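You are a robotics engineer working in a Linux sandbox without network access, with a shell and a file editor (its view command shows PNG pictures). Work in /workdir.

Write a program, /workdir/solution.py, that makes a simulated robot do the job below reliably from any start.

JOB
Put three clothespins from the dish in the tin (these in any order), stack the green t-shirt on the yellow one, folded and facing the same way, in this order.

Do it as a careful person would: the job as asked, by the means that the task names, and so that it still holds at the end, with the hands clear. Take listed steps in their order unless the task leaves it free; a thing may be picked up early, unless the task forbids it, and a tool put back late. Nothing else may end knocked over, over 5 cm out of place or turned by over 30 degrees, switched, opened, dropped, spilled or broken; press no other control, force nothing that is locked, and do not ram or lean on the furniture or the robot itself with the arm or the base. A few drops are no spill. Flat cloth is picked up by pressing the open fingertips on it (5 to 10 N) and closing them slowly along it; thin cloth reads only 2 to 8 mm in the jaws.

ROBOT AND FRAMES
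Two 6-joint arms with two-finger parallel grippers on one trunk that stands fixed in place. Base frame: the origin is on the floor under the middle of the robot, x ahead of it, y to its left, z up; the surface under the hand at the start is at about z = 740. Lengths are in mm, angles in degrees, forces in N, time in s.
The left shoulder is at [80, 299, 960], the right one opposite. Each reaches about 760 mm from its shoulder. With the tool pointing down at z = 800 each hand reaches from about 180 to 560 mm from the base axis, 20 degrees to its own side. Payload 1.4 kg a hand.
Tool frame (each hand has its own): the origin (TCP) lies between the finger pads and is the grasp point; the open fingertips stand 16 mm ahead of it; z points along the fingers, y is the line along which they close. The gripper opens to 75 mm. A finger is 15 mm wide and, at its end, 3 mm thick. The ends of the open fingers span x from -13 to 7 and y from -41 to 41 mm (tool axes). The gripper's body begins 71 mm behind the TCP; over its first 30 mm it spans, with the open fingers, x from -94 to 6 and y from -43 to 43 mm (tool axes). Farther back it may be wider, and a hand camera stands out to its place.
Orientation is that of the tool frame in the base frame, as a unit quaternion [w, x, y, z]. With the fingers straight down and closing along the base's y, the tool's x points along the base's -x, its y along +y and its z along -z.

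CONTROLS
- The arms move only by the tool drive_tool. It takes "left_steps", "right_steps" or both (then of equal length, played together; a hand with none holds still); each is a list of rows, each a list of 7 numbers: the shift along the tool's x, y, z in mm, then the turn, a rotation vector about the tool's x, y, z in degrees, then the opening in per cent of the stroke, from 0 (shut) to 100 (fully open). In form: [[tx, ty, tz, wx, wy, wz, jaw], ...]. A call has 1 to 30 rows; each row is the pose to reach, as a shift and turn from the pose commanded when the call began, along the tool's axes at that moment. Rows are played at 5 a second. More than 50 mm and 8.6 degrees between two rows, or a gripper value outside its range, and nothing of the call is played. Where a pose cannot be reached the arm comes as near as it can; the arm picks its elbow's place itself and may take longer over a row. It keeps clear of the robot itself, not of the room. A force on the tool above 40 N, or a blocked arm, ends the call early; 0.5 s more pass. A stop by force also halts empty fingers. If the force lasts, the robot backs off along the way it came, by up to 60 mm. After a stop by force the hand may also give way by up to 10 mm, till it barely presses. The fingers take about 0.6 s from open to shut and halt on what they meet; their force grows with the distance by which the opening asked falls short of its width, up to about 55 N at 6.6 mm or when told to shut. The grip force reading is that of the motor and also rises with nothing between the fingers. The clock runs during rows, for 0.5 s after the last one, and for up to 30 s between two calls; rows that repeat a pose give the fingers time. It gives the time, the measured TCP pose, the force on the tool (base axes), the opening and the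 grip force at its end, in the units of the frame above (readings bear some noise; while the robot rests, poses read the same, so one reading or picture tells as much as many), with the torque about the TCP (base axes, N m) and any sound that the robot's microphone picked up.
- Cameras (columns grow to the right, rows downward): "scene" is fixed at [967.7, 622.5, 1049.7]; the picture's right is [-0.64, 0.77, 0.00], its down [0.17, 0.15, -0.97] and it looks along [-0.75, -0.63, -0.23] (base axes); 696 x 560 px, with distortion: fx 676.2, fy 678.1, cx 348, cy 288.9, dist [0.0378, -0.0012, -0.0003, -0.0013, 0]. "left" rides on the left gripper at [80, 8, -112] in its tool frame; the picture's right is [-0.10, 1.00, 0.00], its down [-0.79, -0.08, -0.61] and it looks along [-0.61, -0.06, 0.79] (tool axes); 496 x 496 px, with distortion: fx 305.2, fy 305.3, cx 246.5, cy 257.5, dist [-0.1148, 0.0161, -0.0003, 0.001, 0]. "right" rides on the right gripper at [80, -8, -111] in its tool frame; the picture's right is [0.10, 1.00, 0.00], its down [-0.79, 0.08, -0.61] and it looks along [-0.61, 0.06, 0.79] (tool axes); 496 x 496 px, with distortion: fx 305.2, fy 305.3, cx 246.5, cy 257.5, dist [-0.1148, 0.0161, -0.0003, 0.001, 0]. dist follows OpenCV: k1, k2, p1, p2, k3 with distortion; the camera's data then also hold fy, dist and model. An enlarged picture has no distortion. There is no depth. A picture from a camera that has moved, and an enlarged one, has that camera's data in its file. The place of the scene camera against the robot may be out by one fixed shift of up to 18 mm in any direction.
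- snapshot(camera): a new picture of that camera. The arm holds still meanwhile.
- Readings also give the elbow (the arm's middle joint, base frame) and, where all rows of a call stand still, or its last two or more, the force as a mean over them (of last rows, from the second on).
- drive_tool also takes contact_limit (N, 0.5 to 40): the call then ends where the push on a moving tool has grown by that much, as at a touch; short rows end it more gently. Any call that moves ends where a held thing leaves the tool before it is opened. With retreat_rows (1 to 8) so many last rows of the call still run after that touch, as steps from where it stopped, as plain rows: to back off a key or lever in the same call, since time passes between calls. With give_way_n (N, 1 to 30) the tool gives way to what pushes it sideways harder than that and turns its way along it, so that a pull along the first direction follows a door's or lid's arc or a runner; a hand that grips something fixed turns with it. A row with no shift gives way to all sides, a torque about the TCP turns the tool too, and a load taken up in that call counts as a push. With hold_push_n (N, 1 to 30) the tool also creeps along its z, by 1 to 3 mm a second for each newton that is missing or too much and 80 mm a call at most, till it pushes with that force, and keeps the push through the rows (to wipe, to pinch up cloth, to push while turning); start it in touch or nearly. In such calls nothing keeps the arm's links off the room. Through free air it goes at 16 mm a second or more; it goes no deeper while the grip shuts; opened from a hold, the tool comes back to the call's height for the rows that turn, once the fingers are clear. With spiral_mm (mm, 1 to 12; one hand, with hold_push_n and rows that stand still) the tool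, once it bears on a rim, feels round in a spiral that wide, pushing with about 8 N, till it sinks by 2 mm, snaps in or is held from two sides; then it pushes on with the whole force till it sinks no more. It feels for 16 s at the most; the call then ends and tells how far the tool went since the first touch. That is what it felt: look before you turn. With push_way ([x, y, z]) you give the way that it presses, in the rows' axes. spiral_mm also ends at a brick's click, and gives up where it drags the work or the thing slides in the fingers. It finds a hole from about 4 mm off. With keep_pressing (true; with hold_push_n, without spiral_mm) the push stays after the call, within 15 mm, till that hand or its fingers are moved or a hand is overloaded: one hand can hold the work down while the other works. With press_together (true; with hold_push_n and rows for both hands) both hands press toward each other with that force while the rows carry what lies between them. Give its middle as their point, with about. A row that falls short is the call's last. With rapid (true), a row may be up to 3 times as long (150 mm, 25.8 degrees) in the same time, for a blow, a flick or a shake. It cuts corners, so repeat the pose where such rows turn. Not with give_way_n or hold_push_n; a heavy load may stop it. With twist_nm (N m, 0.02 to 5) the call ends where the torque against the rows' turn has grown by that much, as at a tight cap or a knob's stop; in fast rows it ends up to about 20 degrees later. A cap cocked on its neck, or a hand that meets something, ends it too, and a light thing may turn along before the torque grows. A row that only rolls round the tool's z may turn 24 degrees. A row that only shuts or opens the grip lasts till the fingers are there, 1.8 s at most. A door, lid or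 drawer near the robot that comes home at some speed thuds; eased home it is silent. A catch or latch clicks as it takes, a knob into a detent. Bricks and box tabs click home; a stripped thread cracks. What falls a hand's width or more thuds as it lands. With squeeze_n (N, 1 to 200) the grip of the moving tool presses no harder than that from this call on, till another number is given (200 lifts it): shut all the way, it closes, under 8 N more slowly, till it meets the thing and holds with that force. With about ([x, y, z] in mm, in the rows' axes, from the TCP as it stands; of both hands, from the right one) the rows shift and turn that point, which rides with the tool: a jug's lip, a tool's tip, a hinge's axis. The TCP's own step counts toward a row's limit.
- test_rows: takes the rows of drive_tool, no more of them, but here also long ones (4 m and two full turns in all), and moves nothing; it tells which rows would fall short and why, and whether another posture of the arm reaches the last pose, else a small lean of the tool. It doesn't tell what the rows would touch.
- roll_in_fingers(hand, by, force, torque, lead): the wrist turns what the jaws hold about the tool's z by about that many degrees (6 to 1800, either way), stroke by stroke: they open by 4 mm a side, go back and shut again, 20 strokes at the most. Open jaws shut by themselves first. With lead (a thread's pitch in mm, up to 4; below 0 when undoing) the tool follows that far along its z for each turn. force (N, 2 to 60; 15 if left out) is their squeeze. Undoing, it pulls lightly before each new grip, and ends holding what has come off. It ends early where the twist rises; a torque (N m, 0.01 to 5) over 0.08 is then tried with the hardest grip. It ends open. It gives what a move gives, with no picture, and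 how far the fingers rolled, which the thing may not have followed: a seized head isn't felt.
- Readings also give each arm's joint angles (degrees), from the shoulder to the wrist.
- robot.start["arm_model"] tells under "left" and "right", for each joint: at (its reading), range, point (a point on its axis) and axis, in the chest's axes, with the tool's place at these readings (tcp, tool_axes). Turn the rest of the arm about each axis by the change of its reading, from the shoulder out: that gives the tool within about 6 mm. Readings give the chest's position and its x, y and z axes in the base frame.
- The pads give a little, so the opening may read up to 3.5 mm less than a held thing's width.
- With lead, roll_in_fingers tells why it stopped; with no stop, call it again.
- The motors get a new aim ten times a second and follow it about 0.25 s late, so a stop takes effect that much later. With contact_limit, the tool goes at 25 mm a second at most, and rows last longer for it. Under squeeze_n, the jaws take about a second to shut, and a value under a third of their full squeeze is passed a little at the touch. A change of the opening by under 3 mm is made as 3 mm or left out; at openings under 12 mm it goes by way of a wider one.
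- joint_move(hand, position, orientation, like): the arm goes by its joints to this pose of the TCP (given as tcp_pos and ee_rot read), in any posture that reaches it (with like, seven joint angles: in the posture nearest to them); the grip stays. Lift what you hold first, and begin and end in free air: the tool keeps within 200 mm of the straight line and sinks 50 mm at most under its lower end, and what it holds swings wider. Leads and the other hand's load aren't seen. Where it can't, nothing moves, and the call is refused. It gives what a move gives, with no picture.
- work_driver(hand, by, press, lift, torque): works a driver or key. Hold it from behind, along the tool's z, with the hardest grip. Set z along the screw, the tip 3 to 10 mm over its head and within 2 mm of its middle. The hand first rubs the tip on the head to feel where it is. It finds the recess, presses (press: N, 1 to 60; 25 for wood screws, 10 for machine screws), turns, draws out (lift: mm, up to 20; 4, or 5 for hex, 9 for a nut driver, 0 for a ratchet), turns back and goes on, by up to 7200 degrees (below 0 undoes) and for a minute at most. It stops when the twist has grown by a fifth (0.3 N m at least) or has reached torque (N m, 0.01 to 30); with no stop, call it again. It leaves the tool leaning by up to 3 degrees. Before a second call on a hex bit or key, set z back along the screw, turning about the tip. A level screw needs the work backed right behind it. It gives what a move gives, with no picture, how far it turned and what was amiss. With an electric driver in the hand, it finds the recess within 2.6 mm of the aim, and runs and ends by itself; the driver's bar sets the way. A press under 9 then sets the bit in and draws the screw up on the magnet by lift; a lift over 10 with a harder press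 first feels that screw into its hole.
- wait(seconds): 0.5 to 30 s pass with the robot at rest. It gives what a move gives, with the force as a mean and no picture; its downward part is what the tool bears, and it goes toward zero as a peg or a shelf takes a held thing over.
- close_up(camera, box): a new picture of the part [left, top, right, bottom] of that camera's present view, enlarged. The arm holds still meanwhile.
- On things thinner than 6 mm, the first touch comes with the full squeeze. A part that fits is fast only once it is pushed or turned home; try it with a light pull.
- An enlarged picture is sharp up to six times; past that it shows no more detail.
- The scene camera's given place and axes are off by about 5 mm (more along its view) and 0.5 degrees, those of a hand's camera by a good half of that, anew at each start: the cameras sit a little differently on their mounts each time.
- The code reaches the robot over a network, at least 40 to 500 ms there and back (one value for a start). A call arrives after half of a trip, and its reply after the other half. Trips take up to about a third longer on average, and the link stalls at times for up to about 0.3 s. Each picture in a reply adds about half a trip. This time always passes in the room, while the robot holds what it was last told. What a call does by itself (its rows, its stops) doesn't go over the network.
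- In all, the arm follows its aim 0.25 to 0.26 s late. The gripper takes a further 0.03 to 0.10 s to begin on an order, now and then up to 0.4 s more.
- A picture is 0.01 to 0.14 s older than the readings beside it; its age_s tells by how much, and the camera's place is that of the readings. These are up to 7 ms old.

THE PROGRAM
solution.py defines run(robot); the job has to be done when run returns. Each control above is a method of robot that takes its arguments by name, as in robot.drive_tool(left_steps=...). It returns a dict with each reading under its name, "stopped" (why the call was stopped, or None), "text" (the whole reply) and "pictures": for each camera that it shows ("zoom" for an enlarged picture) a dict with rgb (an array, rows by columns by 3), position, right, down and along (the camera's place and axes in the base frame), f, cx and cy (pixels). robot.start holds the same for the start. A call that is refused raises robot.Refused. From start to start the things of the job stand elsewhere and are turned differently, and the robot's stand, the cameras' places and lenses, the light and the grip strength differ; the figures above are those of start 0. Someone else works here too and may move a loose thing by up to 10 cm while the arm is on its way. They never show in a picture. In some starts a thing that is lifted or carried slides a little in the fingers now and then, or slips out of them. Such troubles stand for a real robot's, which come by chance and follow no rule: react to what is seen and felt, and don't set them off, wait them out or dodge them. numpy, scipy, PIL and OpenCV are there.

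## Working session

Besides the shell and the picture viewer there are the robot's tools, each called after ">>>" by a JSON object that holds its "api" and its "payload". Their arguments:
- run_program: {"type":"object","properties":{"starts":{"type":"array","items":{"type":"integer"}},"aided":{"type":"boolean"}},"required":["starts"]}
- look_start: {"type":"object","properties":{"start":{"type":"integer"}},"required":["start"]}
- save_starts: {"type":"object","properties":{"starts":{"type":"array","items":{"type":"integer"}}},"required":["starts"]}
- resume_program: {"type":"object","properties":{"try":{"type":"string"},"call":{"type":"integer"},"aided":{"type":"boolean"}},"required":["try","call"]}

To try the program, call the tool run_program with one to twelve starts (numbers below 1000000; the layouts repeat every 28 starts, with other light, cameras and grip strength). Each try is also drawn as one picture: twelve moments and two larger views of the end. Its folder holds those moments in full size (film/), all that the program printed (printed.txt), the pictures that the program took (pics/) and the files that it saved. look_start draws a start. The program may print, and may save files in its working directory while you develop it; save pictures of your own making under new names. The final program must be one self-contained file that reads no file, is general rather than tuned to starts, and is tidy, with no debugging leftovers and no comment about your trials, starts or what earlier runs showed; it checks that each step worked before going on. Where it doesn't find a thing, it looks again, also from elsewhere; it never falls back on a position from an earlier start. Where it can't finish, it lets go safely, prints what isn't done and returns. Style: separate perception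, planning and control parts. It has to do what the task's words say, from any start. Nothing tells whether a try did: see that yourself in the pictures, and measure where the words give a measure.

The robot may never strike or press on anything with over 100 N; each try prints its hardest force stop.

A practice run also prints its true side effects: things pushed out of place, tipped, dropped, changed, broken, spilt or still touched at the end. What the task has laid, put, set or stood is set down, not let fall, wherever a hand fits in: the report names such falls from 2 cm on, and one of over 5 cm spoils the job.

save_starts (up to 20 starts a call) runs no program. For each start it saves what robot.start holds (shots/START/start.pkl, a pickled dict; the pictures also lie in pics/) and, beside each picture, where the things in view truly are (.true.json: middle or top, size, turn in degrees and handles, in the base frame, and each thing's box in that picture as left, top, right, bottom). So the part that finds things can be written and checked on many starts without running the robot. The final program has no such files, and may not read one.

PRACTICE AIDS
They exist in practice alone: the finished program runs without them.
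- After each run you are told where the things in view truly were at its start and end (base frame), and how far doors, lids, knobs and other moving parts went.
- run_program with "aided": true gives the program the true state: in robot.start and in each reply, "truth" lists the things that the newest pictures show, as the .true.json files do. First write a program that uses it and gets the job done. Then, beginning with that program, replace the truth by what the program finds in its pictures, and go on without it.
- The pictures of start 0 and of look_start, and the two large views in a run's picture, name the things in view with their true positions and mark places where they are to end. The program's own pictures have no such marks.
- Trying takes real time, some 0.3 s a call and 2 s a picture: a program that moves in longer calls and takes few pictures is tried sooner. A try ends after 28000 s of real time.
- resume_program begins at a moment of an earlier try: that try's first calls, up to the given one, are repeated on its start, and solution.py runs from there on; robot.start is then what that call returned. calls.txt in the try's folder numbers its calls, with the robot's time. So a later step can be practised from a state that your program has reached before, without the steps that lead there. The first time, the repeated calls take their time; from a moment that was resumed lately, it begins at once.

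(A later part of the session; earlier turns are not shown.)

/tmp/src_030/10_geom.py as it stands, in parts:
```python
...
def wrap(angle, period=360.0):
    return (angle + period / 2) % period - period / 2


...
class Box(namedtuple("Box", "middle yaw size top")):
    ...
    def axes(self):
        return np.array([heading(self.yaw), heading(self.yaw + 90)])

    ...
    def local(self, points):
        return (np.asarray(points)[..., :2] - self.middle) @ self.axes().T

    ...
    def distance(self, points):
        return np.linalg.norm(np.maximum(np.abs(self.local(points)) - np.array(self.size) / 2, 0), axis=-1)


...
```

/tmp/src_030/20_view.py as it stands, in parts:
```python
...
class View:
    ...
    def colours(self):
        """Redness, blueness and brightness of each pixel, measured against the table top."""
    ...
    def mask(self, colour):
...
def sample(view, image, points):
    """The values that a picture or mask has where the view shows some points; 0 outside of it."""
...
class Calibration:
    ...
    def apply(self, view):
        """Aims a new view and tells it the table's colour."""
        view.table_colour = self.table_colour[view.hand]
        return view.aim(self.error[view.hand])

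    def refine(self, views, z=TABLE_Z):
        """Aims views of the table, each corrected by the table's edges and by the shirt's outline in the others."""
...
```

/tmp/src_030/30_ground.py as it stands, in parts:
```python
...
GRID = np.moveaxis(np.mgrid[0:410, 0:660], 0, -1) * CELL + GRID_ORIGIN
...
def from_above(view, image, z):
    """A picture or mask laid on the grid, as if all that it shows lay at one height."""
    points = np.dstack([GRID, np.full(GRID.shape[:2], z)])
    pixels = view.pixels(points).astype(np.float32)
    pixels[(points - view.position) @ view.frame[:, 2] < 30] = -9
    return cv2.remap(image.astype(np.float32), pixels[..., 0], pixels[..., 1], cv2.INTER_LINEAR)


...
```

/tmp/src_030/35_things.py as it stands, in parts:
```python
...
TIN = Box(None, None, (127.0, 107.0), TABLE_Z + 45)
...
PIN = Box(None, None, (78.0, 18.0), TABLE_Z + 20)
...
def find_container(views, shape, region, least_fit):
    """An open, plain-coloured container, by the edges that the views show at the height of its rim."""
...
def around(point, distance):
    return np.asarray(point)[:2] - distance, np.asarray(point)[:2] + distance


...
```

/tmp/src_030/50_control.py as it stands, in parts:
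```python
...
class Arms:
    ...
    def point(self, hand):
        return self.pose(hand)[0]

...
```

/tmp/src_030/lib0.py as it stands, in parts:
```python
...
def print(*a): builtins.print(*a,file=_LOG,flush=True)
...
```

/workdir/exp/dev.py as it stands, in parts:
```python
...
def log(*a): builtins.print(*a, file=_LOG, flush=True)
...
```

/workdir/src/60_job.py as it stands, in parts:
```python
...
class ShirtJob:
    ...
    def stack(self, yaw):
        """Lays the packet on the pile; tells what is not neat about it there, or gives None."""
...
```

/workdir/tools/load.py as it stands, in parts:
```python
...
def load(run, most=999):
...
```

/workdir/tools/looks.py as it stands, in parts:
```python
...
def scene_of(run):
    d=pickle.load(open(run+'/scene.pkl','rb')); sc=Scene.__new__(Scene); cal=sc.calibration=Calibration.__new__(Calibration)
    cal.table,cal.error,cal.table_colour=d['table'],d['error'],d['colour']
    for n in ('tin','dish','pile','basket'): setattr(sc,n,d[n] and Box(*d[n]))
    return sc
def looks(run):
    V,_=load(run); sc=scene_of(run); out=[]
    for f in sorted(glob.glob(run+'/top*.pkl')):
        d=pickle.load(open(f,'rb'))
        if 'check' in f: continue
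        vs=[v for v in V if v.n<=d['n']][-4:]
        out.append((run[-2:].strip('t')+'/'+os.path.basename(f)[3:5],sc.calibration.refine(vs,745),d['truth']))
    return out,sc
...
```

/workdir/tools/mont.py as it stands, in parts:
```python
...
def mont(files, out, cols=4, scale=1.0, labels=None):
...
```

```bash
cd /workdir; sed -n 283,300p src/60_job.py; for s in 45 49 50 52 57 59 60 64 66 69 72 74; do echo "== $s"; grep -E "^(PLACE|INSIDE)" runs/030_start$s/log.txt | tr '\n' ';' | cut -c1-420; echo; done; ls runs/030_start52 | head -60 | tr '\n' ' '
```

```text
    # Stacking

    def stack(self, yaw):
        """Lays the packet on the pile; tells what is not neat about it there, or gives None."""
        packet = self.worker.look_at_shirt(TABLE_Z + 15)
        spots, length = self.find_fold(packet, yaw)
        if self.fetch_pile(np.linalg.norm(spots["left"] - spots["right"]), length):
            packet = self.worker.look_at_shirt(TABLE_Z + 15)
            spots, length = self.find_fold(packet, yaw)
        self.turn_onto_pile(packet, spots, yaw, length)
        self.folds += 1
        return self.check_stack()

    def find_fold(self, packet, yaw):
        """The two places at which to take the packet's fold, and the packet's length."""
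        along, across = heading(yaw), heading(yaw + 90)
        middle, width = packet.section(packet.edge(packet.middle, along) - along * 30, across)
        length = packet.box(yaw).size[0]
== 45
INSIDE 0.0;PLACE [-27.    4.4] 763.0 0.4;PLACE [-27.    4.4] 763.0 0.4;INSIDE 1.13;PLACE [27.   4.3] 763.0 0.3;PLACE [27.   4.3] 763.0 0.3;INSIDE 2.28;PLACE [-3.   3.7] 766.0 -0.3;PLACE [-3.   3.7] 766.0 -0.3;INSIDE 3.69;

== 49
INSIDE 0.0;PLACE [-27.   -3.9] 763.0 -0.1;PLACE [-27.   -3.9] 763.0 -0.1;INSIDE 1.13;PLACE [27.  -3.8] 763.0 -0.2;PLACE [27.  -3.8] 763.0 -0.2;INSIDE 2.32;PLACE [ 0.  -4.3] 766.0 0.3;PLACE [ 0.  -4.3] 766.0 0.3;INSIDE 3.61;

== 50
INSIDE 0.0;PLACE [-27.   -4.3] 763.0 0.3;PLACE [-27.   -4.3] 763.0 0.3;INSIDE 1.11;PLACE [27.  -4.3] 763.0 0.3;PLACE [27.  -4.3] 763.0 0.3;INSIDE 2.38;PLACE [ 0.  -3.8] 766.0 -0.2;PLACE [-0.  -3.8] 766.0 -0.2;INSIDE 3.69;

== 52
INSIDE 0.0;PLACE [-27.   5.] 763.0 1.0;PLACE [-27.   5.] 763.0 1.0;INSIDE 1.22;PLACE [27.   4.9] 763.0 0.9;PLACE [27.   4.9] 763.0 0.9;INSIDE 2.39;PLACE [-0.   4.9] 763.0 0.9;PLACE [0.  4.9] 763.0 0.9;INSIDE 3.35;

== 57
INSIDE 0.0;PLACE [-27.    5.6] 763.0 1.6;PLACE [-27.    5.6] 763.0 1.6;INSIDE 1.02;PLACE [27.   2.6] 763.0 -1.4;PLACE [27.   2.6] 763.0 -1.4;INSIDE 2.11;PLACE [0.  2.7] 766.0 -1.3;PLACE [0.  2.7] 766.0 -1.3;INSIDE 3.47;

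== 59
INSIDE 0.0;PLACE [-27.   -4.3] 763.0 0.3;PLACE [-27.   -4.3] 763.0 0.3;INSIDE 1.04;PLACE [27.  -4.3] 763.0 0.3;PLACE [27.  -4.3] 763.0 0.3;INSIDE 2.3;PLACE [-0.  -3.6] 766.0 -0.4;PLACE [ 0.  -3.6] 766.0 -0.4;INSIDE 3.71;

== 60
INSIDE 0.0;PLACE [-27.   -4.4] 763.0 0.4;PLACE [-27.   -4.4] 763.0 0.4;INSIDE 1.08;PLACE [27.  -3.7] 763.0 -0.3;PLACE [27.  -3.7] 763.0 -0.3;INSIDE 2.43;PLACE [ 0.  -3.8] 766.0 -0.2;PLACE [-0.  -3.8] 766.0 -0.2;INSIDE 3.82;

== 64
INSIDE 0.0;PLACE [-27.    3.8] 763.0 -0.2;PLACE [-27.    3.8] 763.0 -0.2;INSIDE 1.05;PLACE [27.   3.8] 763.0 -0.2;PLACE [27.   3.8] 763.0 -0.2;INSIDE 2.31;PLACE [-0.   4.4] 766.0 0.4;PLACE [0.  4.4] 766.0 0.4;INSIDE 3.7;

== 66
INSIDE 0.0;PLACE [-27.   -4.1] 763.0 0.1;PLACE [-27.   -4.1] 763.0 0.1;INSIDE 1.01;PLACE [27.  -3.8] 763.0 -0.2;PLACE [27.  -3.8] 763.0 -0.2;INSIDE 2.1;PLACE [-0.  -3.8] 766.0 -0.2;PLACE [-0.  -3.8] 766.0 -0.2;INSIDE 3.24;

== 69
INSIDE 0.0;PLACE [-27.   -4.5] 763.0 0.5;PLACE [-27.   -4.5] 763.0 0.5;INSIDE 1.04;PLACE [27.  -4.5] 763.0 0.5;PLACE [27.  -4.5] 763.0 0.5;INSIDE 2.24;PLACE [-0.  -3.7] 766.0 -0.3;PLACE [-0.  -3.7] 766.0 -0.3;INSIDE 3.65;

== 72
INSIDE 0.0;PLACE [-27.   -4.3] 763.0 0.3;PLACE [-27.   -4.3] 763.0 0.3;INSIDE 1.17;PLACE [27.  -3.6] 763.0 -0.4;PLACE [27.  -3.6] 763.0 -0.4;INSIDE 2.15;PLACE [-0.  -3.6] 766.0 -0.4;PLACE [-0.  -3.6] 766.0 -0.4;INSIDE 3.39;

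== 74
INSIDE 0.0;PLACE [-27.   5.] 763.0 1.0;PLACE [-27.   5.] 763.0 1.0;INSIDE 1.2;PLACE [27.   3.1] 763.0 -0.9;PLACE [27.   3.1] 763.0 -0.9;INSIDE 2.21;PLACE [0. 5.] 766.0 1.0;PLACE [-0.  5.] 766.0 1.0;INSIDE 3.68;

air02.jpg air04.jpg air06.jpg air08.jpg calls.txt film film.png hov076.jpg hov105.jpg hov134.jpg hov161.jpg hov189.jpg hov190.jpg hov211.jpg hov212.jpg hov231.jpg hov238.jpg hov251.jpg hov258.jpg hov270.jpg hov271.jpg hov309.jpg hov310.jpg log.pkl log.txt pics printed.txt scene.pkl solution.py start.pkl top01_do.jpg top01_do.pkl top03_do.jpg top03_do.pkl top05_do.jpg top05_do.pkl top07_do.jpg top07_do.pkl top09_do.jpg top09_do.pkl top10_do.jpg top10_do.pkl top11_do.jpg top11_do.pkl top12_fold_sides.jpg top12_fold_sides.pkl top13_fold_in_again.jpg top13_fold_in_again.pkl top14_stack.jpg top14_stack.pkl top15_stack.jpg top15_stack.pkl top17_check_stack.jpg top17_check_stack.pkl top18_check_stack.jpg top18_check_stack.pkl z16_hang.jpg z19_pile0.jpg z20_pile1.jpg 
```

```bash
cd /workdir; cat tools/stacks.py tools/seq.py; grep -n "def covered_in_tin" -A22 src/*.py; grep -n "def find_pins" -A40 src/35_things.py
```

```text
"""stacks.py out RUN...: the last two views of the stack of each try"""
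import sys,glob,cv2,re; sys.path.insert(0,'/workdir/tools'); from mont import mont
ims=[];L=[]
for R in sys.argv[2:]:
    for t in ('pile0','pile1'):
        F=sorted(glob.glob(R+f'/z*_{t}.jpg'),key=lambda f:int(re.search(r'/z(\d+)',f).group(1)))
        if F:
            im=cv2.imread(F[-1]); h,w=im.shape[:2]; im=im[int(h*.1):int(h*.9),int(w*.17):int(w*.83)] if t=='pile0' else im[int(h*.15):int(h*.85),int(w*.1):int(w*.9)]
            ims.append(cv2.resize(im,(490,445) if t=='pile0' else (490,322),interpolation=cv2.INTER_AREA)); L.append(R.split('start')[1])
ims=[cv2.copyMakeBorder(i,0,445-i.shape[0],0,0,cv2.BORDER_CONSTANT) for i in ims]
mont(ims,sys.argv[1],4,1.0,L)
"""seq.py out size RUN...: the looks of each try with the hold chosen"""
import sys,glob,cv2,re; sys.path.insert(0,'/workdir/tools'); from mont import mont
ims=[];L=[]; S=int(sys.argv[2])
key=lambda f:int(re.search(r'(\d+)',f.split('/')[-1]).group(1))
for R in sys.argv[3:]:
    info={}; cur=None
    for l in open(R+'/log.txt'):
        w=l.split()
        if not w: continue
        if w[0]=='LOOK' and w[1]!='none': cur=int(w[1]); info[cur]='#'+w[4]
        elif cur and w[0]=='HOLD': info[cur]+=' '+w[1]
        elif cur and w[0]=='TAUT': info[cur]+=' '+w[1]
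        elif cur and w[0]=='PRINT' and 'stack' not in l: info[cur]+=' !'
    for f in sorted(glob.glob(R+'/top*.jpg'),key=key):
        ims.append(cv2.resize(cv2.imread(f)[20:],(S,S*300//320),interpolation=cv2.INTER_AREA)); L.append(f"{R.split('start')[1]}/{key(f)} {info.get(key(f),'')}")
mont(ims,sys.argv[1],1980//S,1.0,L)
src/35_things.py:102:def covered_in_tin(view, tin):
src/35_things.py-103-    """The cells of the tin, along and across it, that a view from above shows red."""
src/35_things.py-104-    return tin.local(GRID[(from_above(view, view.mask("red"), PIN.top - 4) > 0.5) & (tin.distance(GRID) == 0)])
src/35_things.py-105-
src/35_things.py-106-
src/35_things.py-107-def shape_faults(shirt, yaw):
src/35_things.py-108-    """What may be amiss with the folded shirt itself, each with its share of what is still neat."""
src/35_things.py-109-    box = min((shirt.box(yaw + more) for more in range(-10, 11)), key=lambda box: np.prod(box.size))
src/35_things.py-110-    along, across = box.local(GRID[shirt.emblem].mean(0)) if shirt.emblem.any() else box.size
src/35_things.py-111-    return [(np.abs(box.size - np.array(PILE_SIZE)).max() / NEAT_WITHIN, "is not folded to the pile's size"),
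src/35_things.py-112-            (max(shirt.jutting(box.yaw) / NEAT_JUT, (1 - shirt.area / np.prod(box.size)) / 0.2), "is not square"),
src/35_things.py-113-            ((PRINT_AREA - shirt.print_area()) / 1150, "is not smooth"),
src/35_things.py-114-            (max(abs(box.size[0] / 2 - along - PRINT_BELOW_COLLAR) / 25, abs(across) / 21), "does not show its collar in the middle")]
src/35_things.py-115-
src/35_things.py-116-
src/35_things.py-117-def edge_error(shirt, pile, views):
src/35_things.py-118-    """How far the folded shirt's edges lie from the pile's at the most, as it was found and as it still shows."""
src/35_things.py-119-    box = shirt.box(pile.yaw)
src/35_things.py-120-    offset, excess = pile.local(box.middle) - [PILE_MIDDLE, 0], box.size - np.array(PILE_SIZE)
src/35_things.py-121-    (yellow,), _ = vote(views, lambda view: [view.mask("yellow")], pile.top - 4)
src/35_things.py-122-    bare = box.distance(GRID[shrunk(yellow > 0.6, 3) & (pile.distance(GRID) < 120)])
src/35_things.py-123-    return max((np.abs(offset) + np.abs(excess) / 2).max(), np.percentile(bare, 90) if len(bare) > 100 else 0)
src/35_things.py-124-
71:def find_pins(view):
72-    """The clothespins that a view shows whole."""
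73-    pins, hidden, cloth = [], grown(~view.clear, 2), grown(view.mask("green"), 3)
74-    for blob in blobs(shrunk(grown(view.mask("red"), 1), 1), 40):
75-        flat = view.hit(view.rays(outline_of(blob)), PIN.top - 7).astype(np.float32)
76-        middle, size, _ = cv2.minAreaRect(flat)
77-        if (not (66 < max(size) < 240 and min(size) > 12 and 200 < middle[0] < 760)
78-                or (blob & hidden).any() or cloth[grown(blob, 2) & ~blob].mean() > 0.4):
79-            continue
80-        if max(size) < 100 and min(size) < 46:
81-            moments = cv2.moments(flat)
82-            yaw = angle_of([moments["mu20"] - moments["mu02"], 2 * moments["mu11"]]) / 2
83-            pins.append(PIN._replace(middle=np.array(middle), yaw=yaw))
84-        else:
85-            pins += touching_pins(GRID[from_above(view, blob, PIN.top - 7) > 0.5])
86-    return pins
87-
88-
89-def touching_pins(cells):
90-    """The pins that make up one red patch, the one that lies the most apart first."""
91-    def fit(pin):
92-        distance = pin.distance(cells)
93-        return (distance == 0).sum() - 0.3 * ((distance > 0) & (distance < 6)).sum()
94-
95-    pins = []
96-    while 150 < len(cells) < 1500 and len(pins) < 3:
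97-        pins.append(max((PIN._replace(middle=cell, yaw=yaw) for cell in cells[::5] for yaw in range(0, 180, 6)), key=fit))
98-        cells = cells[pins[-1].distance(cells) > 4]
99-    return pins
100-
101-
102-def covered_in_tin(view, tin):
103-    """The cells of the tin, along and across it, that a view from above shows red."""
104-    return tin.local(GRID[(from_above(view, view.mask("red"), PIN.top - 4) > 0.5) & (tin.distance(GRID) == 0)])
105-
106-
107-def shape_faults(shirt, yaw):
108-    """What may be amiss with the folded shirt itself, each with its share of what is still neat."""
109-    box = min((shirt.box(yaw + more) for more in range(-10, 11)), key=lambda box: np.prod(box.size))
110-    along, across = box.local(GRID[shirt.emblem].mean(0)) if shirt.emblem.any() else box.size
111-    return [(np.abs(box.size - np.array(PILE_SIZE)).max() / NEAT_WITHIN, "is not folded to the pile's size"),
```

```bash
cd /workdir; grep -nE "count|move/|PLACE|INSIDE|/move|PINS" runs/030_start52/log.txt | head -70 | cut -c1-170; ls runs/030_start52/pics | head -50 | tr '\n' ' '; cat runs/030_start52/printed.txt | tail -20 | cut -c1-400
```

```text
16:INSIDE 0.0
18:PINS [(array([529.4, 238.1]), 79), (array([585. , 227.1]), 79), (array([639.6, 216.5]), 78)] []
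20:PINS [(array([559.9, 235.1]), 79), (array([507.6, 245.4]), 79)] []
24:PLACE [-27.   5.] 763.0 1.0
28:PLACE [-27.   5.] 763.0 1.0
34:INSIDE 1.22
36:PINS [(array([580.6, 229.1]), 79), (array([634. , 218.9]), 78)] []
38:PINS [(array([617.7, 204.7]), 79), (array([563. , 214.6]), 80)] []
42:PLACE [27.   4.9] 763.0 0.9
46:PLACE [27.   4.9] 763.0 0.9
52:INSIDE 2.39
54:PINS [(array([633.2, 217.8]), 78)] []
56:PINS [(array([616.9, 199.6]), 79)] []
60:PLACE [-0.   4.9] 763.0 0.9
64:PLACE [0.  4.9] 763.0 0.9
70:INSIDE 3.35
000_left.json 000_left.png 000_right.json 000_right.png 000_scene.json 000_scene.png 001_left.json 001_left.png 002_right.json 002_right.png 004_left.json 004_left.png 005_right.json 005_right.png 007_left.json 007_left.png 008_right.json 008_right.png 011_left.json 011_left.png 012_right.json 012_right.png 014_left.json 014_left.png 015_right.json 015_right.png 018_left.json 018_left.png 019_right.json 019_right.png 023_left.json 023_left.png 025_left.json 025_left.png 028_left.json 028_left.png 035_left.json 035_left.png 041_left.json 041_left.png 044_left.json 044_left.png 046_left.json 046_left.png 054_left.json 054_left.png 060_left.json 060_left.png 063_left.json 063_left.png 
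```

```bash
cd /workdir; cat > tools/tins.py <<'E'
"""tins.py out RUN...: the views into the tin at each count"""
import sys,glob,cv2,re,json,pickle,numpy as np; sys.path.insert(0,'/workdir/tools'); from mont import mont
ims=[];L=[]
for R in sys.argv[2:]:
    pics=sorted(glob.glob(R+'/pics/*_left.png'))
    calls=pickle.load(open(R+'/log.pkl','rb'))
    last=0; ns=[]
    for l in open(R+'/log.txt'):
        if l.startswith('#'): last=int(l.split()[0][1:])
        if l.startswith('INSIDE'): ns.append(last)
    for n in ns[-3:]:
        f=[p for p in pics if int(p.split('/')[-1][:3])>n][0]
        im=cv2.imread(f)[::-1,::-1]
        ims.append(cv2.resize(im[110:330,140:360],(330,330),interpolation=cv2.INTER_CUBIC)); L.append(R.split('start')[1]+'/'+str(n))
mont(ims,sys.argv[1],6,1.0,L)
E
python3 tools/tins.py v/t.png runs/030_start{52,64,72,45,57,66}; sed -n 14,72p runs/030_start52/log.txt | cut -c1-130
```

```text
#19 t=33.2 real=92 view_over/view_from r6 L [335. 253. 966.] w75.1 F2 
FIT (127.0, 107.0) [376. 250.] -88.75 0.6
INSIDE 0.0
#21 t=36.2 real=99 view_over/view_from r7 L [532. 230. 966.] w75.1 F11 
PINS [(array([529.4, 238.1]), 79), (array([585. , 227.1]), 79), (array([639.6, 216.5]), 78)] []
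#23 t=39.5 real=102 do/aim_at r13 L [529. 237. 856.] w75.1 F5 
PINS [(array([559.9, 235.1]), 79), (array([507.6, 245.4]), 79)] []
#25 t=40.6 real=104 run/do r2 L [508. 247. 790.] w40.0 F4 
#26 t=42.0 real=105 run/do r4 L [508. 245. 760.] w40.0 F3 
#27 t=44.2 real=108 run/do r8 L [508. 245. 760.] w15.2 F5 
PLACE [-27.   5.] 763.0 1.0
#28 t=47.2 real=111 run/do r12 L [509. 245. 796.] w15.2 F6 
#29 t=49.6 real=114 run/do r9 L [382. 278. 839.] w15.2 F4 
FIT (127.0, 107.0) [380. 250.] -88.0 0.53
PLACE [-27.   5.] 763.0 1.0
#31 t=51.9 real=121 run/do r4 L [384. 278. 783.] w15.2 F2 
#32 t=53.1 real=122 run/do r3 L [384. 278. 763.] w15.2 F2 
#33 t=54.9 real=124 run/do r6 L [383. 276. 864.] w26.3 F3 
#34 t=56.8 real=125 view_over/view_from r6 L [340. 250. 965.] w74.7 F2 
FIT (127.0, 107.0) [376. 250.] -88.75 0.61
INSIDE 1.22
#36 t=59.7 real=129 view_over/view_from r7 L [527. 232. 965.] w74.7 F10 
PINS [(array([580.6, 229.1]), 79), (array([634. , 218.9]), 78)] []
#38 t=63.6 real=132 do/aim_at r16 L [581. 229. 858.] w74.7 F5 
PINS [(array([617.7, 204.7]), 79), (array([563. , 214.6]), 80)] []
#40 t=69.8 real=138 run/do r26 L [564. 214. 792.] w39.6 F10 
#41 t=71.1 real=140 run/do r4 L [564. 214. 761.] w39.6 F7 
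#42 t=73.3 real=142 run/do r8 L [564. 214. 761.] w16.3 F4 
PLACE [27.   4.9] 763.0 0.9
#43 t=76.4 real=146 run/do r12 L [563. 215. 796.] w16.3 F8 
#44 t=79.2 real=149 run/do r11 L [382. 223. 840.] w16.3 F3 
FIT (127.0, 107.0) [382. 246.] -88.75 0.52
PLACE [27.   4.9] 763.0 0.9
#46 t=81.8 real=154 run/do r4 L [388. 218. 786.] w16.3 F6 
#47 t=83.0 real=155 run/do r3 L [389. 219. 768.] w16.3 F12 
#48 t=84.8 real=157 run/do r6 L [386. 219. 862.] w27.4 F2 
#49 t=86.6 real=158 view_over/view_from r6 L [340. 246. 966.] w74.7 F1 
FIT (127.0, 107.0) [376. 252.] -86.5 0.58
INSIDE 2.39
#51 t=89.8 real=163 view_over/view_from r7 L [528. 231. 963.] w74.7 F11 
PINS [(array([633.2, 217.8]), 78)] []
#53 t=93.9 real=166 do/aim_at r17 L [629. 219. 860.] w74.7 F6 
PINS [(array([616.9, 199.6]), 79)] []
#55 t=99.7 real=170 run/do r25 L [615. 200. 796.] w40.0 F8 
#56 t=101.1 real=172 run/do r4 L [614. 199. 768.] w40.0 F8 
#57 t=103.3 real=174 run/do r8 L [615. 199. 768.] w16.3 F5 
PLACE [-0.   4.9] 763.0 0.9
#58 t=106.1 real=176 run/do r11 L [613. 200. 801.] w16.3 F2 
#59 t=108.9 real=179 run/do r11 L [381. 254. 840.] w16.3 F3 
FIT (127.0, 107.0) [382. 248.] -88.75 0.5
PLACE [0.  4.9] 763.0 0.9
#61 t=111.2 real=183 run/do r4 L [387. 248. 787.] w16.3 F7 
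#62 t=112.4 real=184 run/do r3 L [388. 249. 770.] w16.3 F19 
#63 t=114.1 real=186 run/do r6 L [385. 247. 860.] w27.4 F2 
#64 t=115.9 real=187 view_over/view_from r6 L [340. 248. 961.] w75.1 F1 
FIT (127.0, 107.0) [376. 252.] -88.75 0.6
INSIDE 3.35
#66 t=119.0 real=190 view_over/view_from r7 L [534. 230. 965.] w75.1 F11 
FIT (168.0, 108.0) [590. 230.] -11.25 0.36
```

View /workdir/v/t.png

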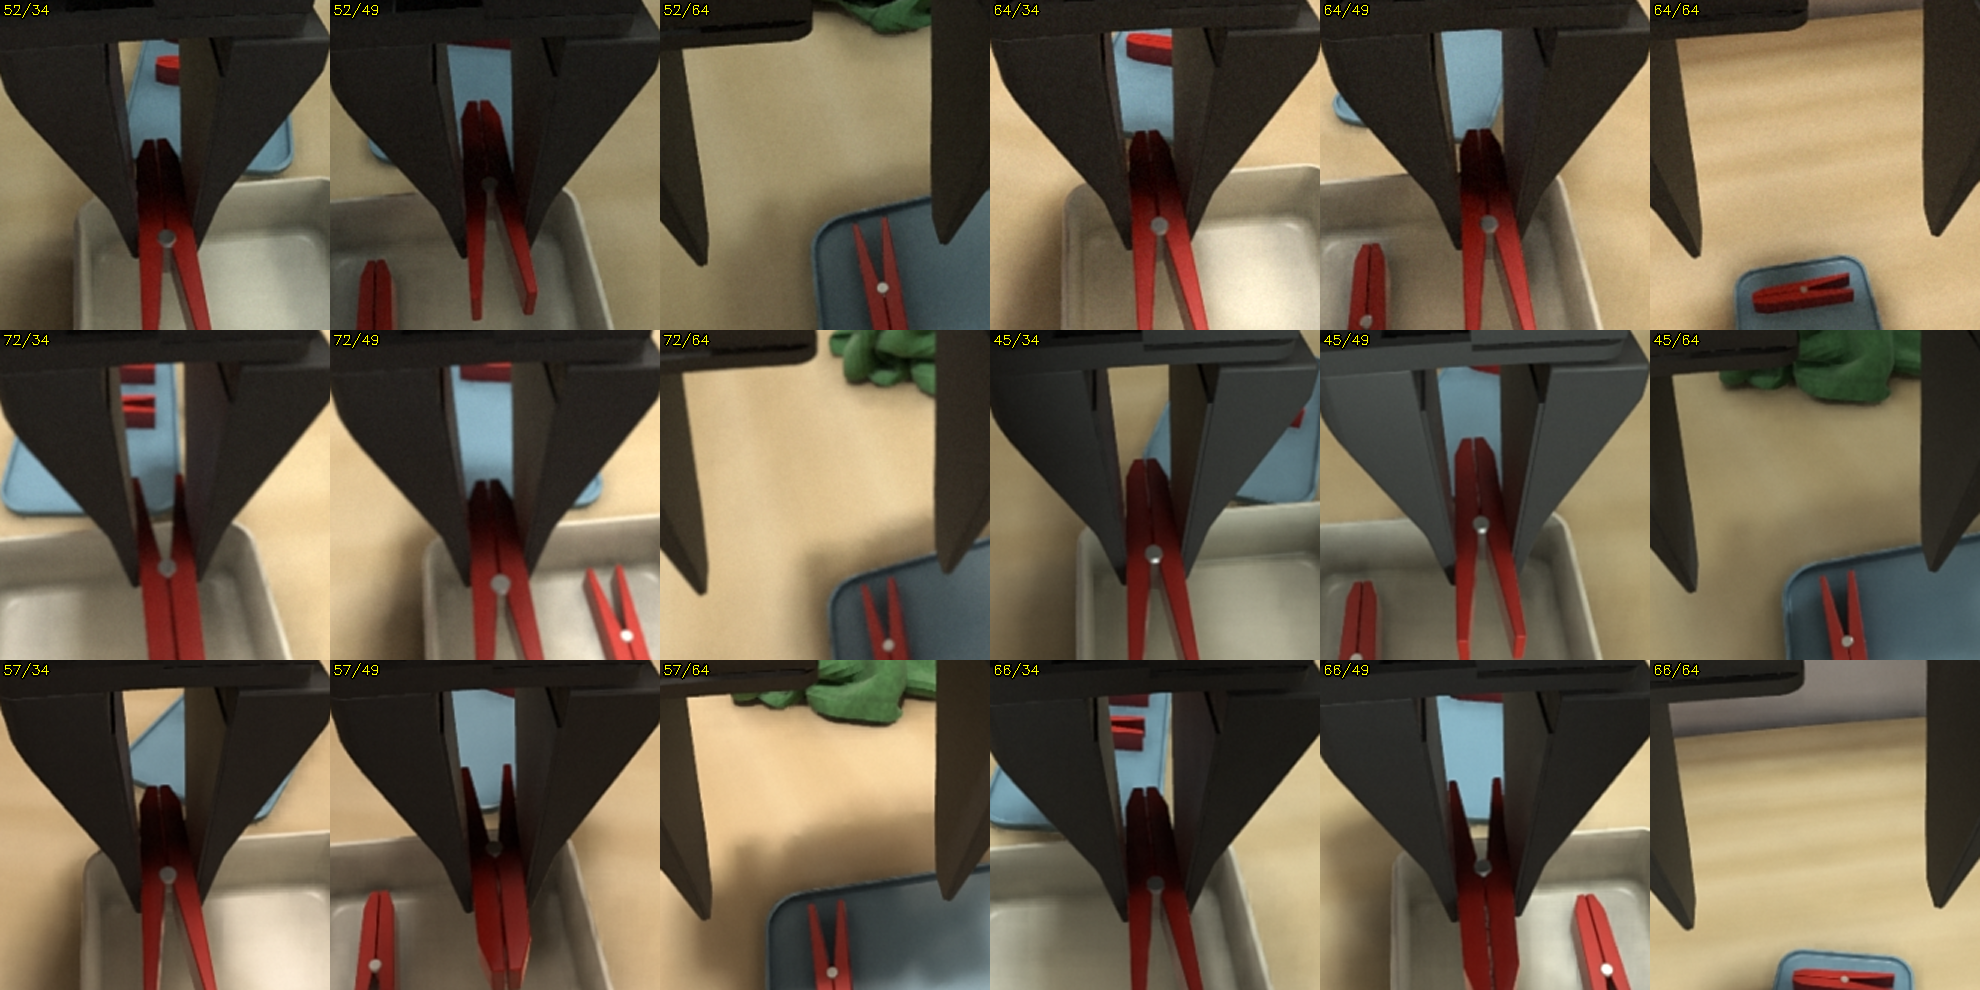

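```bash
cd /workdir; cat tools/load.py; cat tools/looks.py | head -40; sed -n 1,140p src/20_view.py; sed -n 1,70p src/35_things.py
```

```text
"""exec this: gives src/* and load(run) -> views (in order), truth"""
import sys,glob,pickle,json,os,time
sys.path.insert(0,'/workdir/tools'); from mont import mont
for _f in sorted(glob.glob('/workdir/src/[0-9]*.py')): exec(compile(open(_f).read(),_f,'exec'))
np.set_printoptions(precision=1,suppress=True,linewidth=190)
def load(run, most=999):
    calls=pickle.load(open(run+'/log.pkl','rb')); s=run.split('start')[1]
    files=[f for f in sorted(glob.glob(run+'/pics/*.png'),key=lambda f:int(os.path.basename(f).split('_')[0])) if not os.path.basename(f).startswith('000')]
    last=None; views=[]; truth={}; k=0
    try: last=pickle.load(open(run+'/start.pkl','rb'))
    except Exception:
        if os.path.exists(f'/workdir/shots/{s}/start.pkl'): last=pickle.load(open(f'/workdir/shots/{s}/start.pkl','rb'))
    for n,(name,kw,rep,pics) in enumerate(calls):
        if 'left_tcp_pos' in rep: last=rep
        for t in rep.get('truth',[]):
            if t['name']=='clothespin':
                P=truth.setdefault('pins',[])
                if len(P)<3 and all(np.linalg.norm(np.array(p['centre'])-t['centre'])>10 for p in P): P.append(t)
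            truth.setdefault(t['name'],t)
        for cam,p in pics.items():
            f=files[k]; k+=1
            if cam in HANDS and len(views)<most:
                assert cam in f,(f,cam)
                w,x,y,z=last[cam+'_ee_rot']
                v=View(cam,dict(p,rgb=cv2.imread(f)[...,::-1].copy()),np.array(last[cam+'_tcp_pos'],float),Rotation.from_quat([x,y,z,w]).as_matrix(),last[cam+'_joint angles'],last[cam+'_grip_width'])
                v.n=n+1; v.truth=rep.get('truth'); views.append(v)
    return views,truth
def ortho(views, z=745):
    acc, wt = 0, 0
    for v in views:
        w = from_above(v, cv2.distanceTransform(v.clear.astype(np.uint8), cv2.DIST_L2, 3).clip(0, 25) / 25, z)
        w = w * np.exp(-np.linalg.norm(GRID - v.position[:2], axis=-1) / 25.)
        acc = acc + from_above(v, v.rgb, z) * w[..., None]; wt = wt + w
    return np.ascontiguousarray((acc / np.maximum(wt, 1e-30)[..., None])[..., ::-1].astype(np.uint8))
"""exec after load.py: looks(run) -> [(tag, views, truth)], scene"""
import re
def scene_of(run):
    d=pickle.load(open(run+'/scene.pkl','rb')); sc=Scene.__new__(Scene); cal=sc.calibration=Calibration.__new__(Calibration)
    cal.table,cal.error,cal.table_colour=d['table'],d['error'],d['colour']
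    for n in ('tin','dish','pile','basket'): setattr(sc,n,d[n] and Box(*d[n]))
    return sc
def looks(run):
    V,_=load(run); sc=scene_of(run); out=[]
    for f in sorted(glob.glob(run+'/top*.pkl')):
        d=pickle.load(open(f,'rb'))
        if 'check' in f: continue
        vs=[v for v in V if v.n<=d['n']][-4:]
        out.append((run[-2:].strip('t')+'/'+os.path.basename(f)[3:5],sc.calibration.refine(vs,745),d['truth']))
    return out,sc
def sil_of(f):
    d=pickle.load(open(f,'rb')); u=lambda k:np.unpackbits(d[k])[:GRID[...,0].size].reshape(GRID.shape[:2])>0
    return Silhouette(u('mask'),u('emblem'),u('unseen')),d['truth']
def sil(f):
    d=pickle.load(open(f,'rb')); u=lambda k: np.unpackbits(d[k])[:410*660].reshape(410,660).astype(bool)
    return Silhouette(u('mask'),u('emblem'),u('unseen')), d['truth']
key=lambda f:int(re.search(r'(\d+)',f.split('/')[-1]).group(1))
# ----------------------------------------------------------------------------
# Perception: pictures, colours and the cameras' true aim
# ----------------------------------------------------------------------------

def gripper_parts(opening):
    """Corner points of the two fingers and of the gripper's body, in the tool's axes."""
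    parts = [np.array([[x, y, z] for x in (-94, 6) for y in (-52, 52) for z in (-66, -110)], float)]
    for side in (-1, 1):
        inner = side * opening / 2
        parts.append(np.array([[x, inner + side * y, z] for z, xs, thickness in
                               ((TIP_AHEAD, (-13, 7), 3), (-71, (-60, 8), 21))
                               for x in xs for y in (0, thickness)]))
    return parts


class View:
    """One picture of a hand camera, with the tool pose at which it was taken."""

    def __init__(self, hand, picture, point, axes, joints, opening):
        self.hand, self.rgb = hand, picture["rgb"]
        self.point, self.axes, self.joints = point, axes, joints
        self.read_position = np.array(picture["position"], float)
        self.read_frame = np.column_stack([picture["right"], picture["down"], picture["along"]])
        self.position, self.frame = self.read_position, self.read_frame
        self.focal = np.array([picture["f"], picture.get("fy", picture["f"])])
        self.centre = np.array([picture["cx"], picture["cy"]])
        self.distortion = np.array(picture.get("dist", np.zeros(5)), float)
        self.clear = self._clear_of_gripper(opening)
        self.table_colour = self._colours = None

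    def _clear_of_gripper(self, opening):
        clear = np.ones(self.rgb.shape[:2], np.uint8)
        for part in gripper_parts(opening):
            corners = self.pixels(part @ self.axes.T + self.point).round().astype(np.int32)
            cv2.fillConvexPoly(clear, cv2.convexHull(corners), 0)
        clear = cv2.erode(clear, disc(8))
        clear[:2] = clear[-2:] = 0
        clear[:, :2] = clear[:, -2:] = 0
        return clear > 0

    def aim(self, error, slack=None):
        """Corrects the camera's pose for the wrist's pitch, yaw and roll error and its mount."""
        before_roll = self.axes @ turn("z", SIDE[self.hand] * self.joints[-1])
        shift = twist(before_roll @ (error[:3] if slack is None else error[:3] + slack))
        self.frame = shift @ self.read_frame
        self.position = self.point + shift @ (self.read_position - self.point + self.axes @ error[3:6])
        return self

    def rays(self, pixels):
        matrix = np.array([[self.focal[0], 0, self.centre[0]], [0, self.focal[1], self.centre[1]], [0, 0, 1]])
        flat = cv2.undistortPoints(np.float64(pixels).reshape(-1, 1, 2), matrix, self.distortion)
        return np.column_stack([flat.reshape(-1, 2), np.ones(len(flat))])

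    def hit(self, rays, z):
        """Where rays (camera axes) meet a level plane."""
        way = rays @ self.frame.T
        return self.position[:2] + way[:, :2] * ((z - self.position[2]) / np.minimum(way[:, 2], -0.02))[:, None]

    def pixels(self, points):
        local = (points - self.position) @ self.frame
        flat = local[..., :2] / np.maximum(local[..., 2:], 1.0)
        radius = np.minimum((flat ** 2).sum(-1, keepdims=True), 3.0)
        return flat * (1 + self.distortion[0] * radius + self.distortion[1] * radius ** 2) * self.focal + self.centre

    def find_table_colour(self):
        smooth = self.rgb.astype(np.float32) + 4
        red, blue = np.log(smooth[..., 0] / smooth[..., 1]), np.log(smooth[..., 2] / smooth[..., 1])
        wood = self.clear & (red > -0.02) & (red < 0.36) & (blue < -0.12) & (blue > -0.58)
        if wood.sum() < 500:
            return np.array([190.0, 168.0, 125.0])
        wood &= smooth[..., 1] > 0.8 * np.percentile(smooth[wood, 1], 85)
        return np.median(smooth[wood], axis=0)

    def colours(self):
        """Redness, blueness and brightness of each pixel, measured against the table top."""
        if self._colours is None:
            if self.table_colour is None:
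                self.table_colour = self.find_table_colour()
            shade = (cv2.GaussianBlur(self.rgb.astype(np.float32), (0, 0), 0.8) + 4) / self.table_colour
            self._colours = np.log(shade[..., 0] / shade[..., 1]), np.log(shade[..., 2] / shade[..., 1]), shade[..., 1]
        return self._colours

    def mask(self, colour):
        red, blue, light = self.colours()
        found = {
            "green": lambda: (red < -0.24) & (blue < 0.12),
            "red": lambda: red > 0.5,
            "blue": lambda: (red < -0.2) & (blue > 0.22) & (light > 0.33),
            "yellow": lambda: (blue < -0.3) & (red > -0.1) & (red < 0.12 - 0.12 * blue) & (light > 0.4),
            "grey": lambda: (red > -0.19) & (red < 0.03) & (blue > 0.085) & (light > 0.4),
            "wood": lambda: (np.abs(red) < 0.12) & (blue > -0.25) & (blue < 0.13) & (light > 0.45),
        }[colour]()
        return found & self.clear


def sample(view, image, points):
    """The values that a picture or mask has where the view shows some points; 0 outside of it."""
    pixels = np.round(view.pixels(points)).astype(int)
    inside = np.all((pixels >= 0) & (pixels < image.shape[::-1]), axis=-1)
    inside &= (points - view.position) @ view.frame[:, 2] > 30
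    pixels = pixels * inside[..., None]
    return image[pixels[..., 1], pixels[..., 0]] * inside


def blobs(mask, least_area=20):
    """The connected parts of a mask, largest first."""
    count, labels, stats, _ = cv2.connectedComponentsWithStats(mask.astype(np.uint8))
    order = sorted(range(1, count), key=lambda k: -stats[k, cv2.CC_STAT_AREA])
    return [labels == k for k in order if stats[k, cv2.CC_STAT_AREA] >= least_area]


def disc(radius):
    size = 2 * int(round(radius)) + 1
    return cv2.getStructuringElement(cv2.MORPH_ELLIPSE, (size, size))


def grown(mask, radius):
    return cv2.dilate(mask.astype(np.uint8), disc(radius)) > 0


def shrunk(mask, radius):
    return cv2.erode(mask.astype(np.uint8), disc(radius)) > 0


def outline_of(mask):
    contours, _ = cv2.findContours(mask.astype(np.uint8), cv2.RETR_EXTERNAL, cv2.CHAIN_APPROX_NONE)
    return max(contours, key=cv2.contourArea)[:, 0]


def filled(mask):
    result = np.zeros(mask.shape, np.uint8)
    contours, _ = cv2.findContours(mask.astype(np.uint8), cv2.RETR_EXTERNAL, cv2.CHAIN_APPROX_NONE)
    cv2.drawContours(result, contours, -1, 1, -1)
    return result > 0


def shirt_masks(view):
    """The green shirt with its print, and the print alone, in a picture."""
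    green = view.mask("green")
    cloth = sum(blobs(grown(shrunk(green, 1), 1), 60), np.zeros(green.shape, int)) > 0
# ----------------------------------------------------------------------------
# Perception: tin, dish, pins, pile and basket
# ----------------------------------------------------------------------------

TIN = Box(None, None, (127.0, 107.0), TABLE_Z + 45)
DISH = Box(None, None, (168.0, 108.0), TABLE_Z + 8)
PIN = Box(None, None, (78.0, 18.0), TABLE_Z + 20)
PILE = Box(None, None, (203.0, 178.0), TABLE_Z + 42)    # from the fold to the shoulders
PILE_MIDDLE, PILE_SIZE = 10.0, (229.0, 189.0)           # of the whole pile, along from the middle of that box
BASKET = Box(None, None, (324.0, 254.0), TABLE_Z + 100)
WORKTOP = ((220, -620), (680, 620))
NEAT_WITHIN, NEAT_JUT = 25.0, 15.0                      # how far a neat fold may be off the pile, and may stick out
PRINT_AREA, PRINT_BELOW_COLLAR = 3200.0, 149.0          # of the red print on a smooth shirt


def edge_field(view, z, image, where):
    """Strength and doubled direction of an image's edges, as complex numbers on the grid."""
    layers = cv2.GaussianBlur(from_above(view, np.dstack([where, image]), z), (0, 0), 0.6)
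    slope = np.gradient(layers[..., 1:], axis=0) + 1j * np.gradient(layers[..., 1:], axis=1)
    strength = np.sqrt((np.abs(slope) ** 2).sum(-1)) + 1e-6
    return (slope ** 2).sum(-1) / strength / (strength + 0.08) * shrunk(layers[..., 0] > 0.99, 1)


def fit_outline(field, shape, region):
    """The box whose sides run along the most edges, and the mean strength of these."""
    length, width = shape.size
    along, across = (np.linspace(-0.4 * size, 0.4 * size, int(size / 2)) for size in shape.size)
    sides = np.array([(s * length / 2, t, 1) for s in (-1, 1) for t in across]
                     + [(t, s * width / 2, -1) for s in (-1, 1) for t in along])
    reach = int(np.hypot(length, width) / 2 / CELL) + 1
    allowed = np.all((GRID >= region[0]) & (GRID <= region[1]), axis=-1)
    window = tuple(slice(max(cells.min() - reach, 0), cells.max() + reach) for cells in np.nonzero(allowed))
    field = cv2.GaussianBlur(np.dstack([field.real, field.imag])[window].astype(np.float32), (0, 0), 1.0)

    def best_place(yaw):
        kernel = np.zeros((2 * reach + 1,) * 2, np.float32)
        cells = np.round(sides[:, :2] @ [heading(yaw), heading(yaw + 90)] / CELL).astype(int) + reach
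        np.add.at(kernel, tuple(cells.T), sides[:, 2] / len(sides))
        facing = cv2.transform(field, heading(2 * yaw)[None])
        scores = cv2.filter2D(facing, -1, kernel, borderType=cv2.BORDER_CONSTANT) * allowed[window]
        return float(scores.max()), yaw, int(scores.argmax())

    _, yaw, _ = max(best_place(yaw) for yaw in range(0, 180, 4))
    fit, yaw, cell = max(best_place(yaw + more) for more in np.arange(-3, 3.1, 0.75))
    return shape._replace(middle=GRID[window].reshape(-1, 2)[cell], yaw=wrap(yaw, 180)), fit


def find_container(views, shape, region, least_fit):
    """An open, plain-coloured container, by the edges that the views show at the height of its rim."""
    field = 0
    for view in views:
        coloured = sum(view.mask(colour) for colour in ("green", "red", "yellow", "blue"))
        plain = view.clear & ~grown(shrunk(coloured, 1), 3)
        field = field + edge_field(view, shape.top - 1, np.log(view.rgb + 8.0), plain)
    box, fit = fit_outline(field, shape, region)
    return box if fit > least_fit else None


def find_slab(views, colour, shape, region, least_fit):
    """A flat, oblong thing, by the outline of its colour."""
    z = TABLE_Z + 0.78 * (shape.top - TABLE_Z)
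    field = sum(edge_field(view, z, cv2.blur(np.float32(view.mask(colour)), (3, 3)), view.clear) for view in views)
    box, fit = fit_outline(field, shape, region)
    return box if fit > least_fit else None


def around(point, distance):
    return np.asarray(point)[:2] - distance, np.asarray(point)[:2] + distance
```

```bash
cd /workdir; cat > /tmp/held.py <<'E'
exec(open('/workdir/tools/load.py').read()); exec(open('/workdir/tools/looks.py').read())
def held(v):
    red=v.colours()[0]>0.5
    xs=np.arange(-70,70,0.5); ys=np.arange(-14,14.1,1)
    P=np.stack(np.broadcast_arrays(xs[:,None],ys[None],8.0),-1)@v.axes.T+v.point
    m=sample(v,red,P).astype(bool)
    return xs,m
rows=[];ims=[];L=[]
for R in sys.argv[1:]:
    V,_=load(R,most=34); sc=scene_of(R); prev=np.zeros((0,2)); hv=None
    calls=pickle.load(open(R+'/log.pkl','rb'))
    for v in V[12:]:
        if v.hand!='left': continue
        rep=[c[2] for c in calls[:v.n] if 'left_tcp_pos' in c[2]][-1]
        w=rep['left_grip_width']
        if 6<w<27 and v.point[2]<900:
            v.table_colour=sc.calibration.table_colour['left'] if isinstance(sc.calibration.table_colour,dict) else None
            xs,m=held(v); on=m.sum(1)>=2
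            lab,n=__import__('scipy.ndimage').ndimage.label(on); k=lab[np.argmin(abs(xs))]
            ext=xs[lab==k] if k else [0]
            hv=(ext[0],ext[-1],w); 
            va=sc.calibration.apply(v); tin_h=find_container([va],TIN,around(sc.tin.middle,130),0.3)
            reps=[c[2] for c in calls[v.n:v.n+2]]; placed=np.array(reps[-1]['left_tcp_pos']); F=np.linalg.norm(reps[-1]['left_wrist_force'])
            im=v.rgb[::-1,::-1,::-1][140:400,170:330]; ims.append(np.ascontiguousarray(im)); L.append(f"{R[-2:]} {ext[0]:.0f} {ext[-1]:.0f}")
        elif hv and v.point[2]>950:
            va=sc.calibration.refine([v])[0]; tin=find_container([va],TIN,around(sc.tin.middle,130),0.3)
            if tin is None: hv=None; continue
            tin=tin._replace(yaw=wrap(tin.yaw+90,180)-90)
            cov=tin.local(GRID[(from_above(va, va.mask("red"), PIN.top - 4) > 0.5) & (tin.distance(GRID) < 15)])
            al=tin.local(placed)[0]; c=cov[abs(cov[:,0]-al)<11]
            if len(c)>20:
                lo,hi=np.percentile(c[:,1],[0.5,99.5])
                print(R[-11:],f"held far {hv[0]:.0f} near {hv[1]:.0f} len {hv[1]-hv[0]:.0f} mid {-(hv[0]+hv[1])/2:5.1f} w {hv[2]:.1f}| tcp-tin(top) {tin.local(placed)[1]:5.1f} tinH-tin {tin.local(tin_h.middle)[1] if tin_h else 0:5.1f} | pin mid {(lo+hi)/2:5.1f} len {hi-lo:.0f} z {placed[2]:.0f} F {F:.0f}")
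            hv=None
mont(ims,'/workdir/v/t.png',12,1.0,L)
E
timeout 550 python3 /tmp/held.py runs/030_start{45,49,50,52,57,59,60,64,66,69,72,74}
```

```text
030_start45 held far -41 near 45 len 86 mid  -2.0 w 15.3| tcp-tin(top)   5.6 tinH-tin   2.0 | pin mid   6.7 len 72 z 764 F 2
030_start45 held far -52 near 36 len 87 mid   8.0 w 16.1| tcp-tin(top)   7.9 tinH-tin   4.0 | pin mid  17.5 len 72 z 763 F 1
030_start45 held far -40 near 48 len 89 mid  -4.0 w 16.4| tcp-tin(top)   3.9 tinH-tin   0.0 | pin mid   1.2 len 74 z 767 F 2
030_start49 held far -45 near 42 len 87 mid   1.5 w 16.4| tcp-tin(top)   7.6 tinH-tin   4.0 | pin mid   0.3 len 71 z 764 F 0
030_start49 held far -57 near 30 len 88 mid  13.2 w 15.6| tcp-tin(top)   1.1 tinH-tin   4.0 | pin mid  25.4 len 84 z 775 F 30
030_start49 held far -45 near 54 len 100 mid  -4.8 w 15.2| tcp-tin(top)   5.1 tinH-tin   2.1 | pin mid   5.0 len 70 z 767 F 4
030_start50 held far -42 near 44 len 86 mid  -1.2 w 16.4| tcp-tin(top)   5.7 tinH-tin  -0.1 | pin mid   1.1 len 72 z 764 F 1
030_start50 held far -41 near 44 len 85 mid  -1.5 w 16.6| tcp-tin(top)   3.6 tinH-tin  -0.1 | pin mid   0.6 len 75 z 764 F 2
030_start50 held far -38 near 56 len 93 mid  -9.0 w 14.9| tcp-tin(top)   4.5 tinH-tin  -0.1 | pin mid   3.9 len 68 z 766 F 1
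030_start52 held far -35 near 48 len 82 mid  -6.2 w 15.2| tcp-tin(top)   8.7 tinH-tin   4.0 | pin mid  -0.4 len 74 z 763 F 2
030_start52 held far -56 near 32 len 87 mid  12.0 w 16.3| tcp-tin(top)  10.5 tinH-tin   5.6 | pin mid  27.3 len 82 z 768 F 12
030_start52 held far -56 near 44 len 100 mid   5.5 w 16.3| tcp-tin(top)  11.8 tinH-tin   5.9 | pin mid  29.2 len 78 z 770 F 19
030_start57 held far -42 near 42 len 84 mid   0.2 w 15.3| tcp-tin(top)  13.6 tinH-tin   8.2 | pin mid   7.3 len 69 z 763 F 1
030_start57 held far -53 near 34 len 87 mid   9.5 w 15.8| tcp-tin(top)  10.9 tinH-tin   7.8 | pin mid   9.9 len 72 z 762 F 4
030_start57 held far -32 near 50 len 83 mid  -9.0 w 16.9| tcp-tin(top)  10.4 tinH-tin   7.8 | pin mid  -5.8 len 72 z 768 F 1
030_start59 held far -42 near 41 len 84 mid   0.8 w 16.0| tcp-tin(top)   3.8 tinH-tin   0.1 | pin mid   0.1 len 69 z 763 F 3
030_start59 held far -48 near 36 len 84 mid   5.8 w 15.6| tcp-tin(top)   5.2 tinH-tin  -0.1 | pin mid  10.1 len 76 z 764 F 1
030_start59 held far -42 near 56 len 98 mid  -6.8 w 15.2| tcp-tin(top)   3.3 tinH-tin   0.0 | pin mid   5.5 len 73 z 766 F 2
030_start60 held far -44 near 42 len 86 mid   0.8 w 15.5| tcp-tin(top)   7.3 tinH-tin   2.2 | pin mid   6.4 len 66 z 763 F 1
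030_start60 held far -46 near 40 len 86 mid   2.8 w 16.3| tcp-tin(top)   4.9 tinH-tin   1.8 | pin mid  -0.5 len 74 z 763 F 2
030_start60 held far -44 near 51 len 95 mid  -3.5 w 16.6| tcp-tin(top)   5.9 tinH-tin   2.2 | pin mid   0.4 len 74 z 766 F 5
030_start64 held far -40 near 46 len 85 mid  -3.0 w 15.1| tcp-tin(top)   7.4 tinH-tin   4.4 | pin mid   0.9 len 67 z 764 F 2
030_start64 held far -38 near 46 len 84 mid  -4.0 w 15.2| tcp-tin(top)   8.2 tinH-tin   4.4 | pin mid  -0.2 len 74 z 764 F 1
030_start64 held far -61 near 56 len 117 mid   2.5 w 15.1| tcp-tin(top)   0.6 tinH-tin   0.7 | pin mid  23.8 len 84 z 777 F 30
030_start66 held far -42 near 45 len 86 mid  -1.8 w 15.3| tcp-tin(top)   5.9 tinH-tin   2.1 | pin mid   3.9 len 68 z 762 F 1
030_start66 held far -46 near 42 len 88 mid   2.0 w 16.2| tcp-tin(top)   6.5 tinH-tin   4.1 | pin mid   0.0 len 69 z 763 F 3
030_start66 held far -42 near 56 len 97 mid  -7.0 w 15.9| tcp-tin(top)   5.0 tinH-tin   0.1 | pin mid  -1.4 len 70 z 766 F 1
030_start69 held far -40 near 44 len 84 mid  -1.8 w 15.1| tcp-tin(top)   4.7 tinH-tin   0.6 | pin mid   5.4 len 69 z 763 F 1
030_start69 held far -38 near 46 len 84 mid  -4.5 w 15.1| tcp-tin(top)   5.7 tinH-tin   2.0 | pin mid  -1.1 len 74 z 764 F 2
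030_start69 held far -39 near 51 len 90 mid  -6.0 w 16.1| tcp-tin(top)  10.4 tinH-tin   6.2 | pin mid   3.0 len 72 z 766 F 1
030_start72 held far -30 near 48 len 78 mid  -9.2 w 16.3| tcp-tin(top)  10.3 tinH-tin   6.1 | pin mid   6.8 len 73 z 763 F 1
030_start72 held far -29 near 53 len 82 mid -12.0 w 14.6| tcp-tin(top)   1.8 tinH-tin   0.1 | pin mid  -5.6 len 70 z 764 F 2
030_start72 held far -44 near 59 len 104 mid  -7.2 w 17.2| tcp-tin(top)   5.0 tinH-tin   4.1 | pin mid  29.1 len 78 z 780 F 26
030_start74 held far -41 near 43 len 84 mid  -1.0 w 15.1| tcp-tin(top)   2.5 tinH-tin   0.0 | pin mid  -0.8 len 75 z 763 F 1
030_start74 held far -52 near 37 len 89 mid   7.5 w 15.8| tcp-tin(top)   4.0 tinH-tin   1.6 | pin mid   6.9 len 73 z 764 F 1
030_start74 held far -40 near 58 len 98 mid  -8.8 w 15.1| tcp-tin(top)   5.8 tinH-tin   1.6 | pin mid   1.9 len 74 z 767 F 1
```

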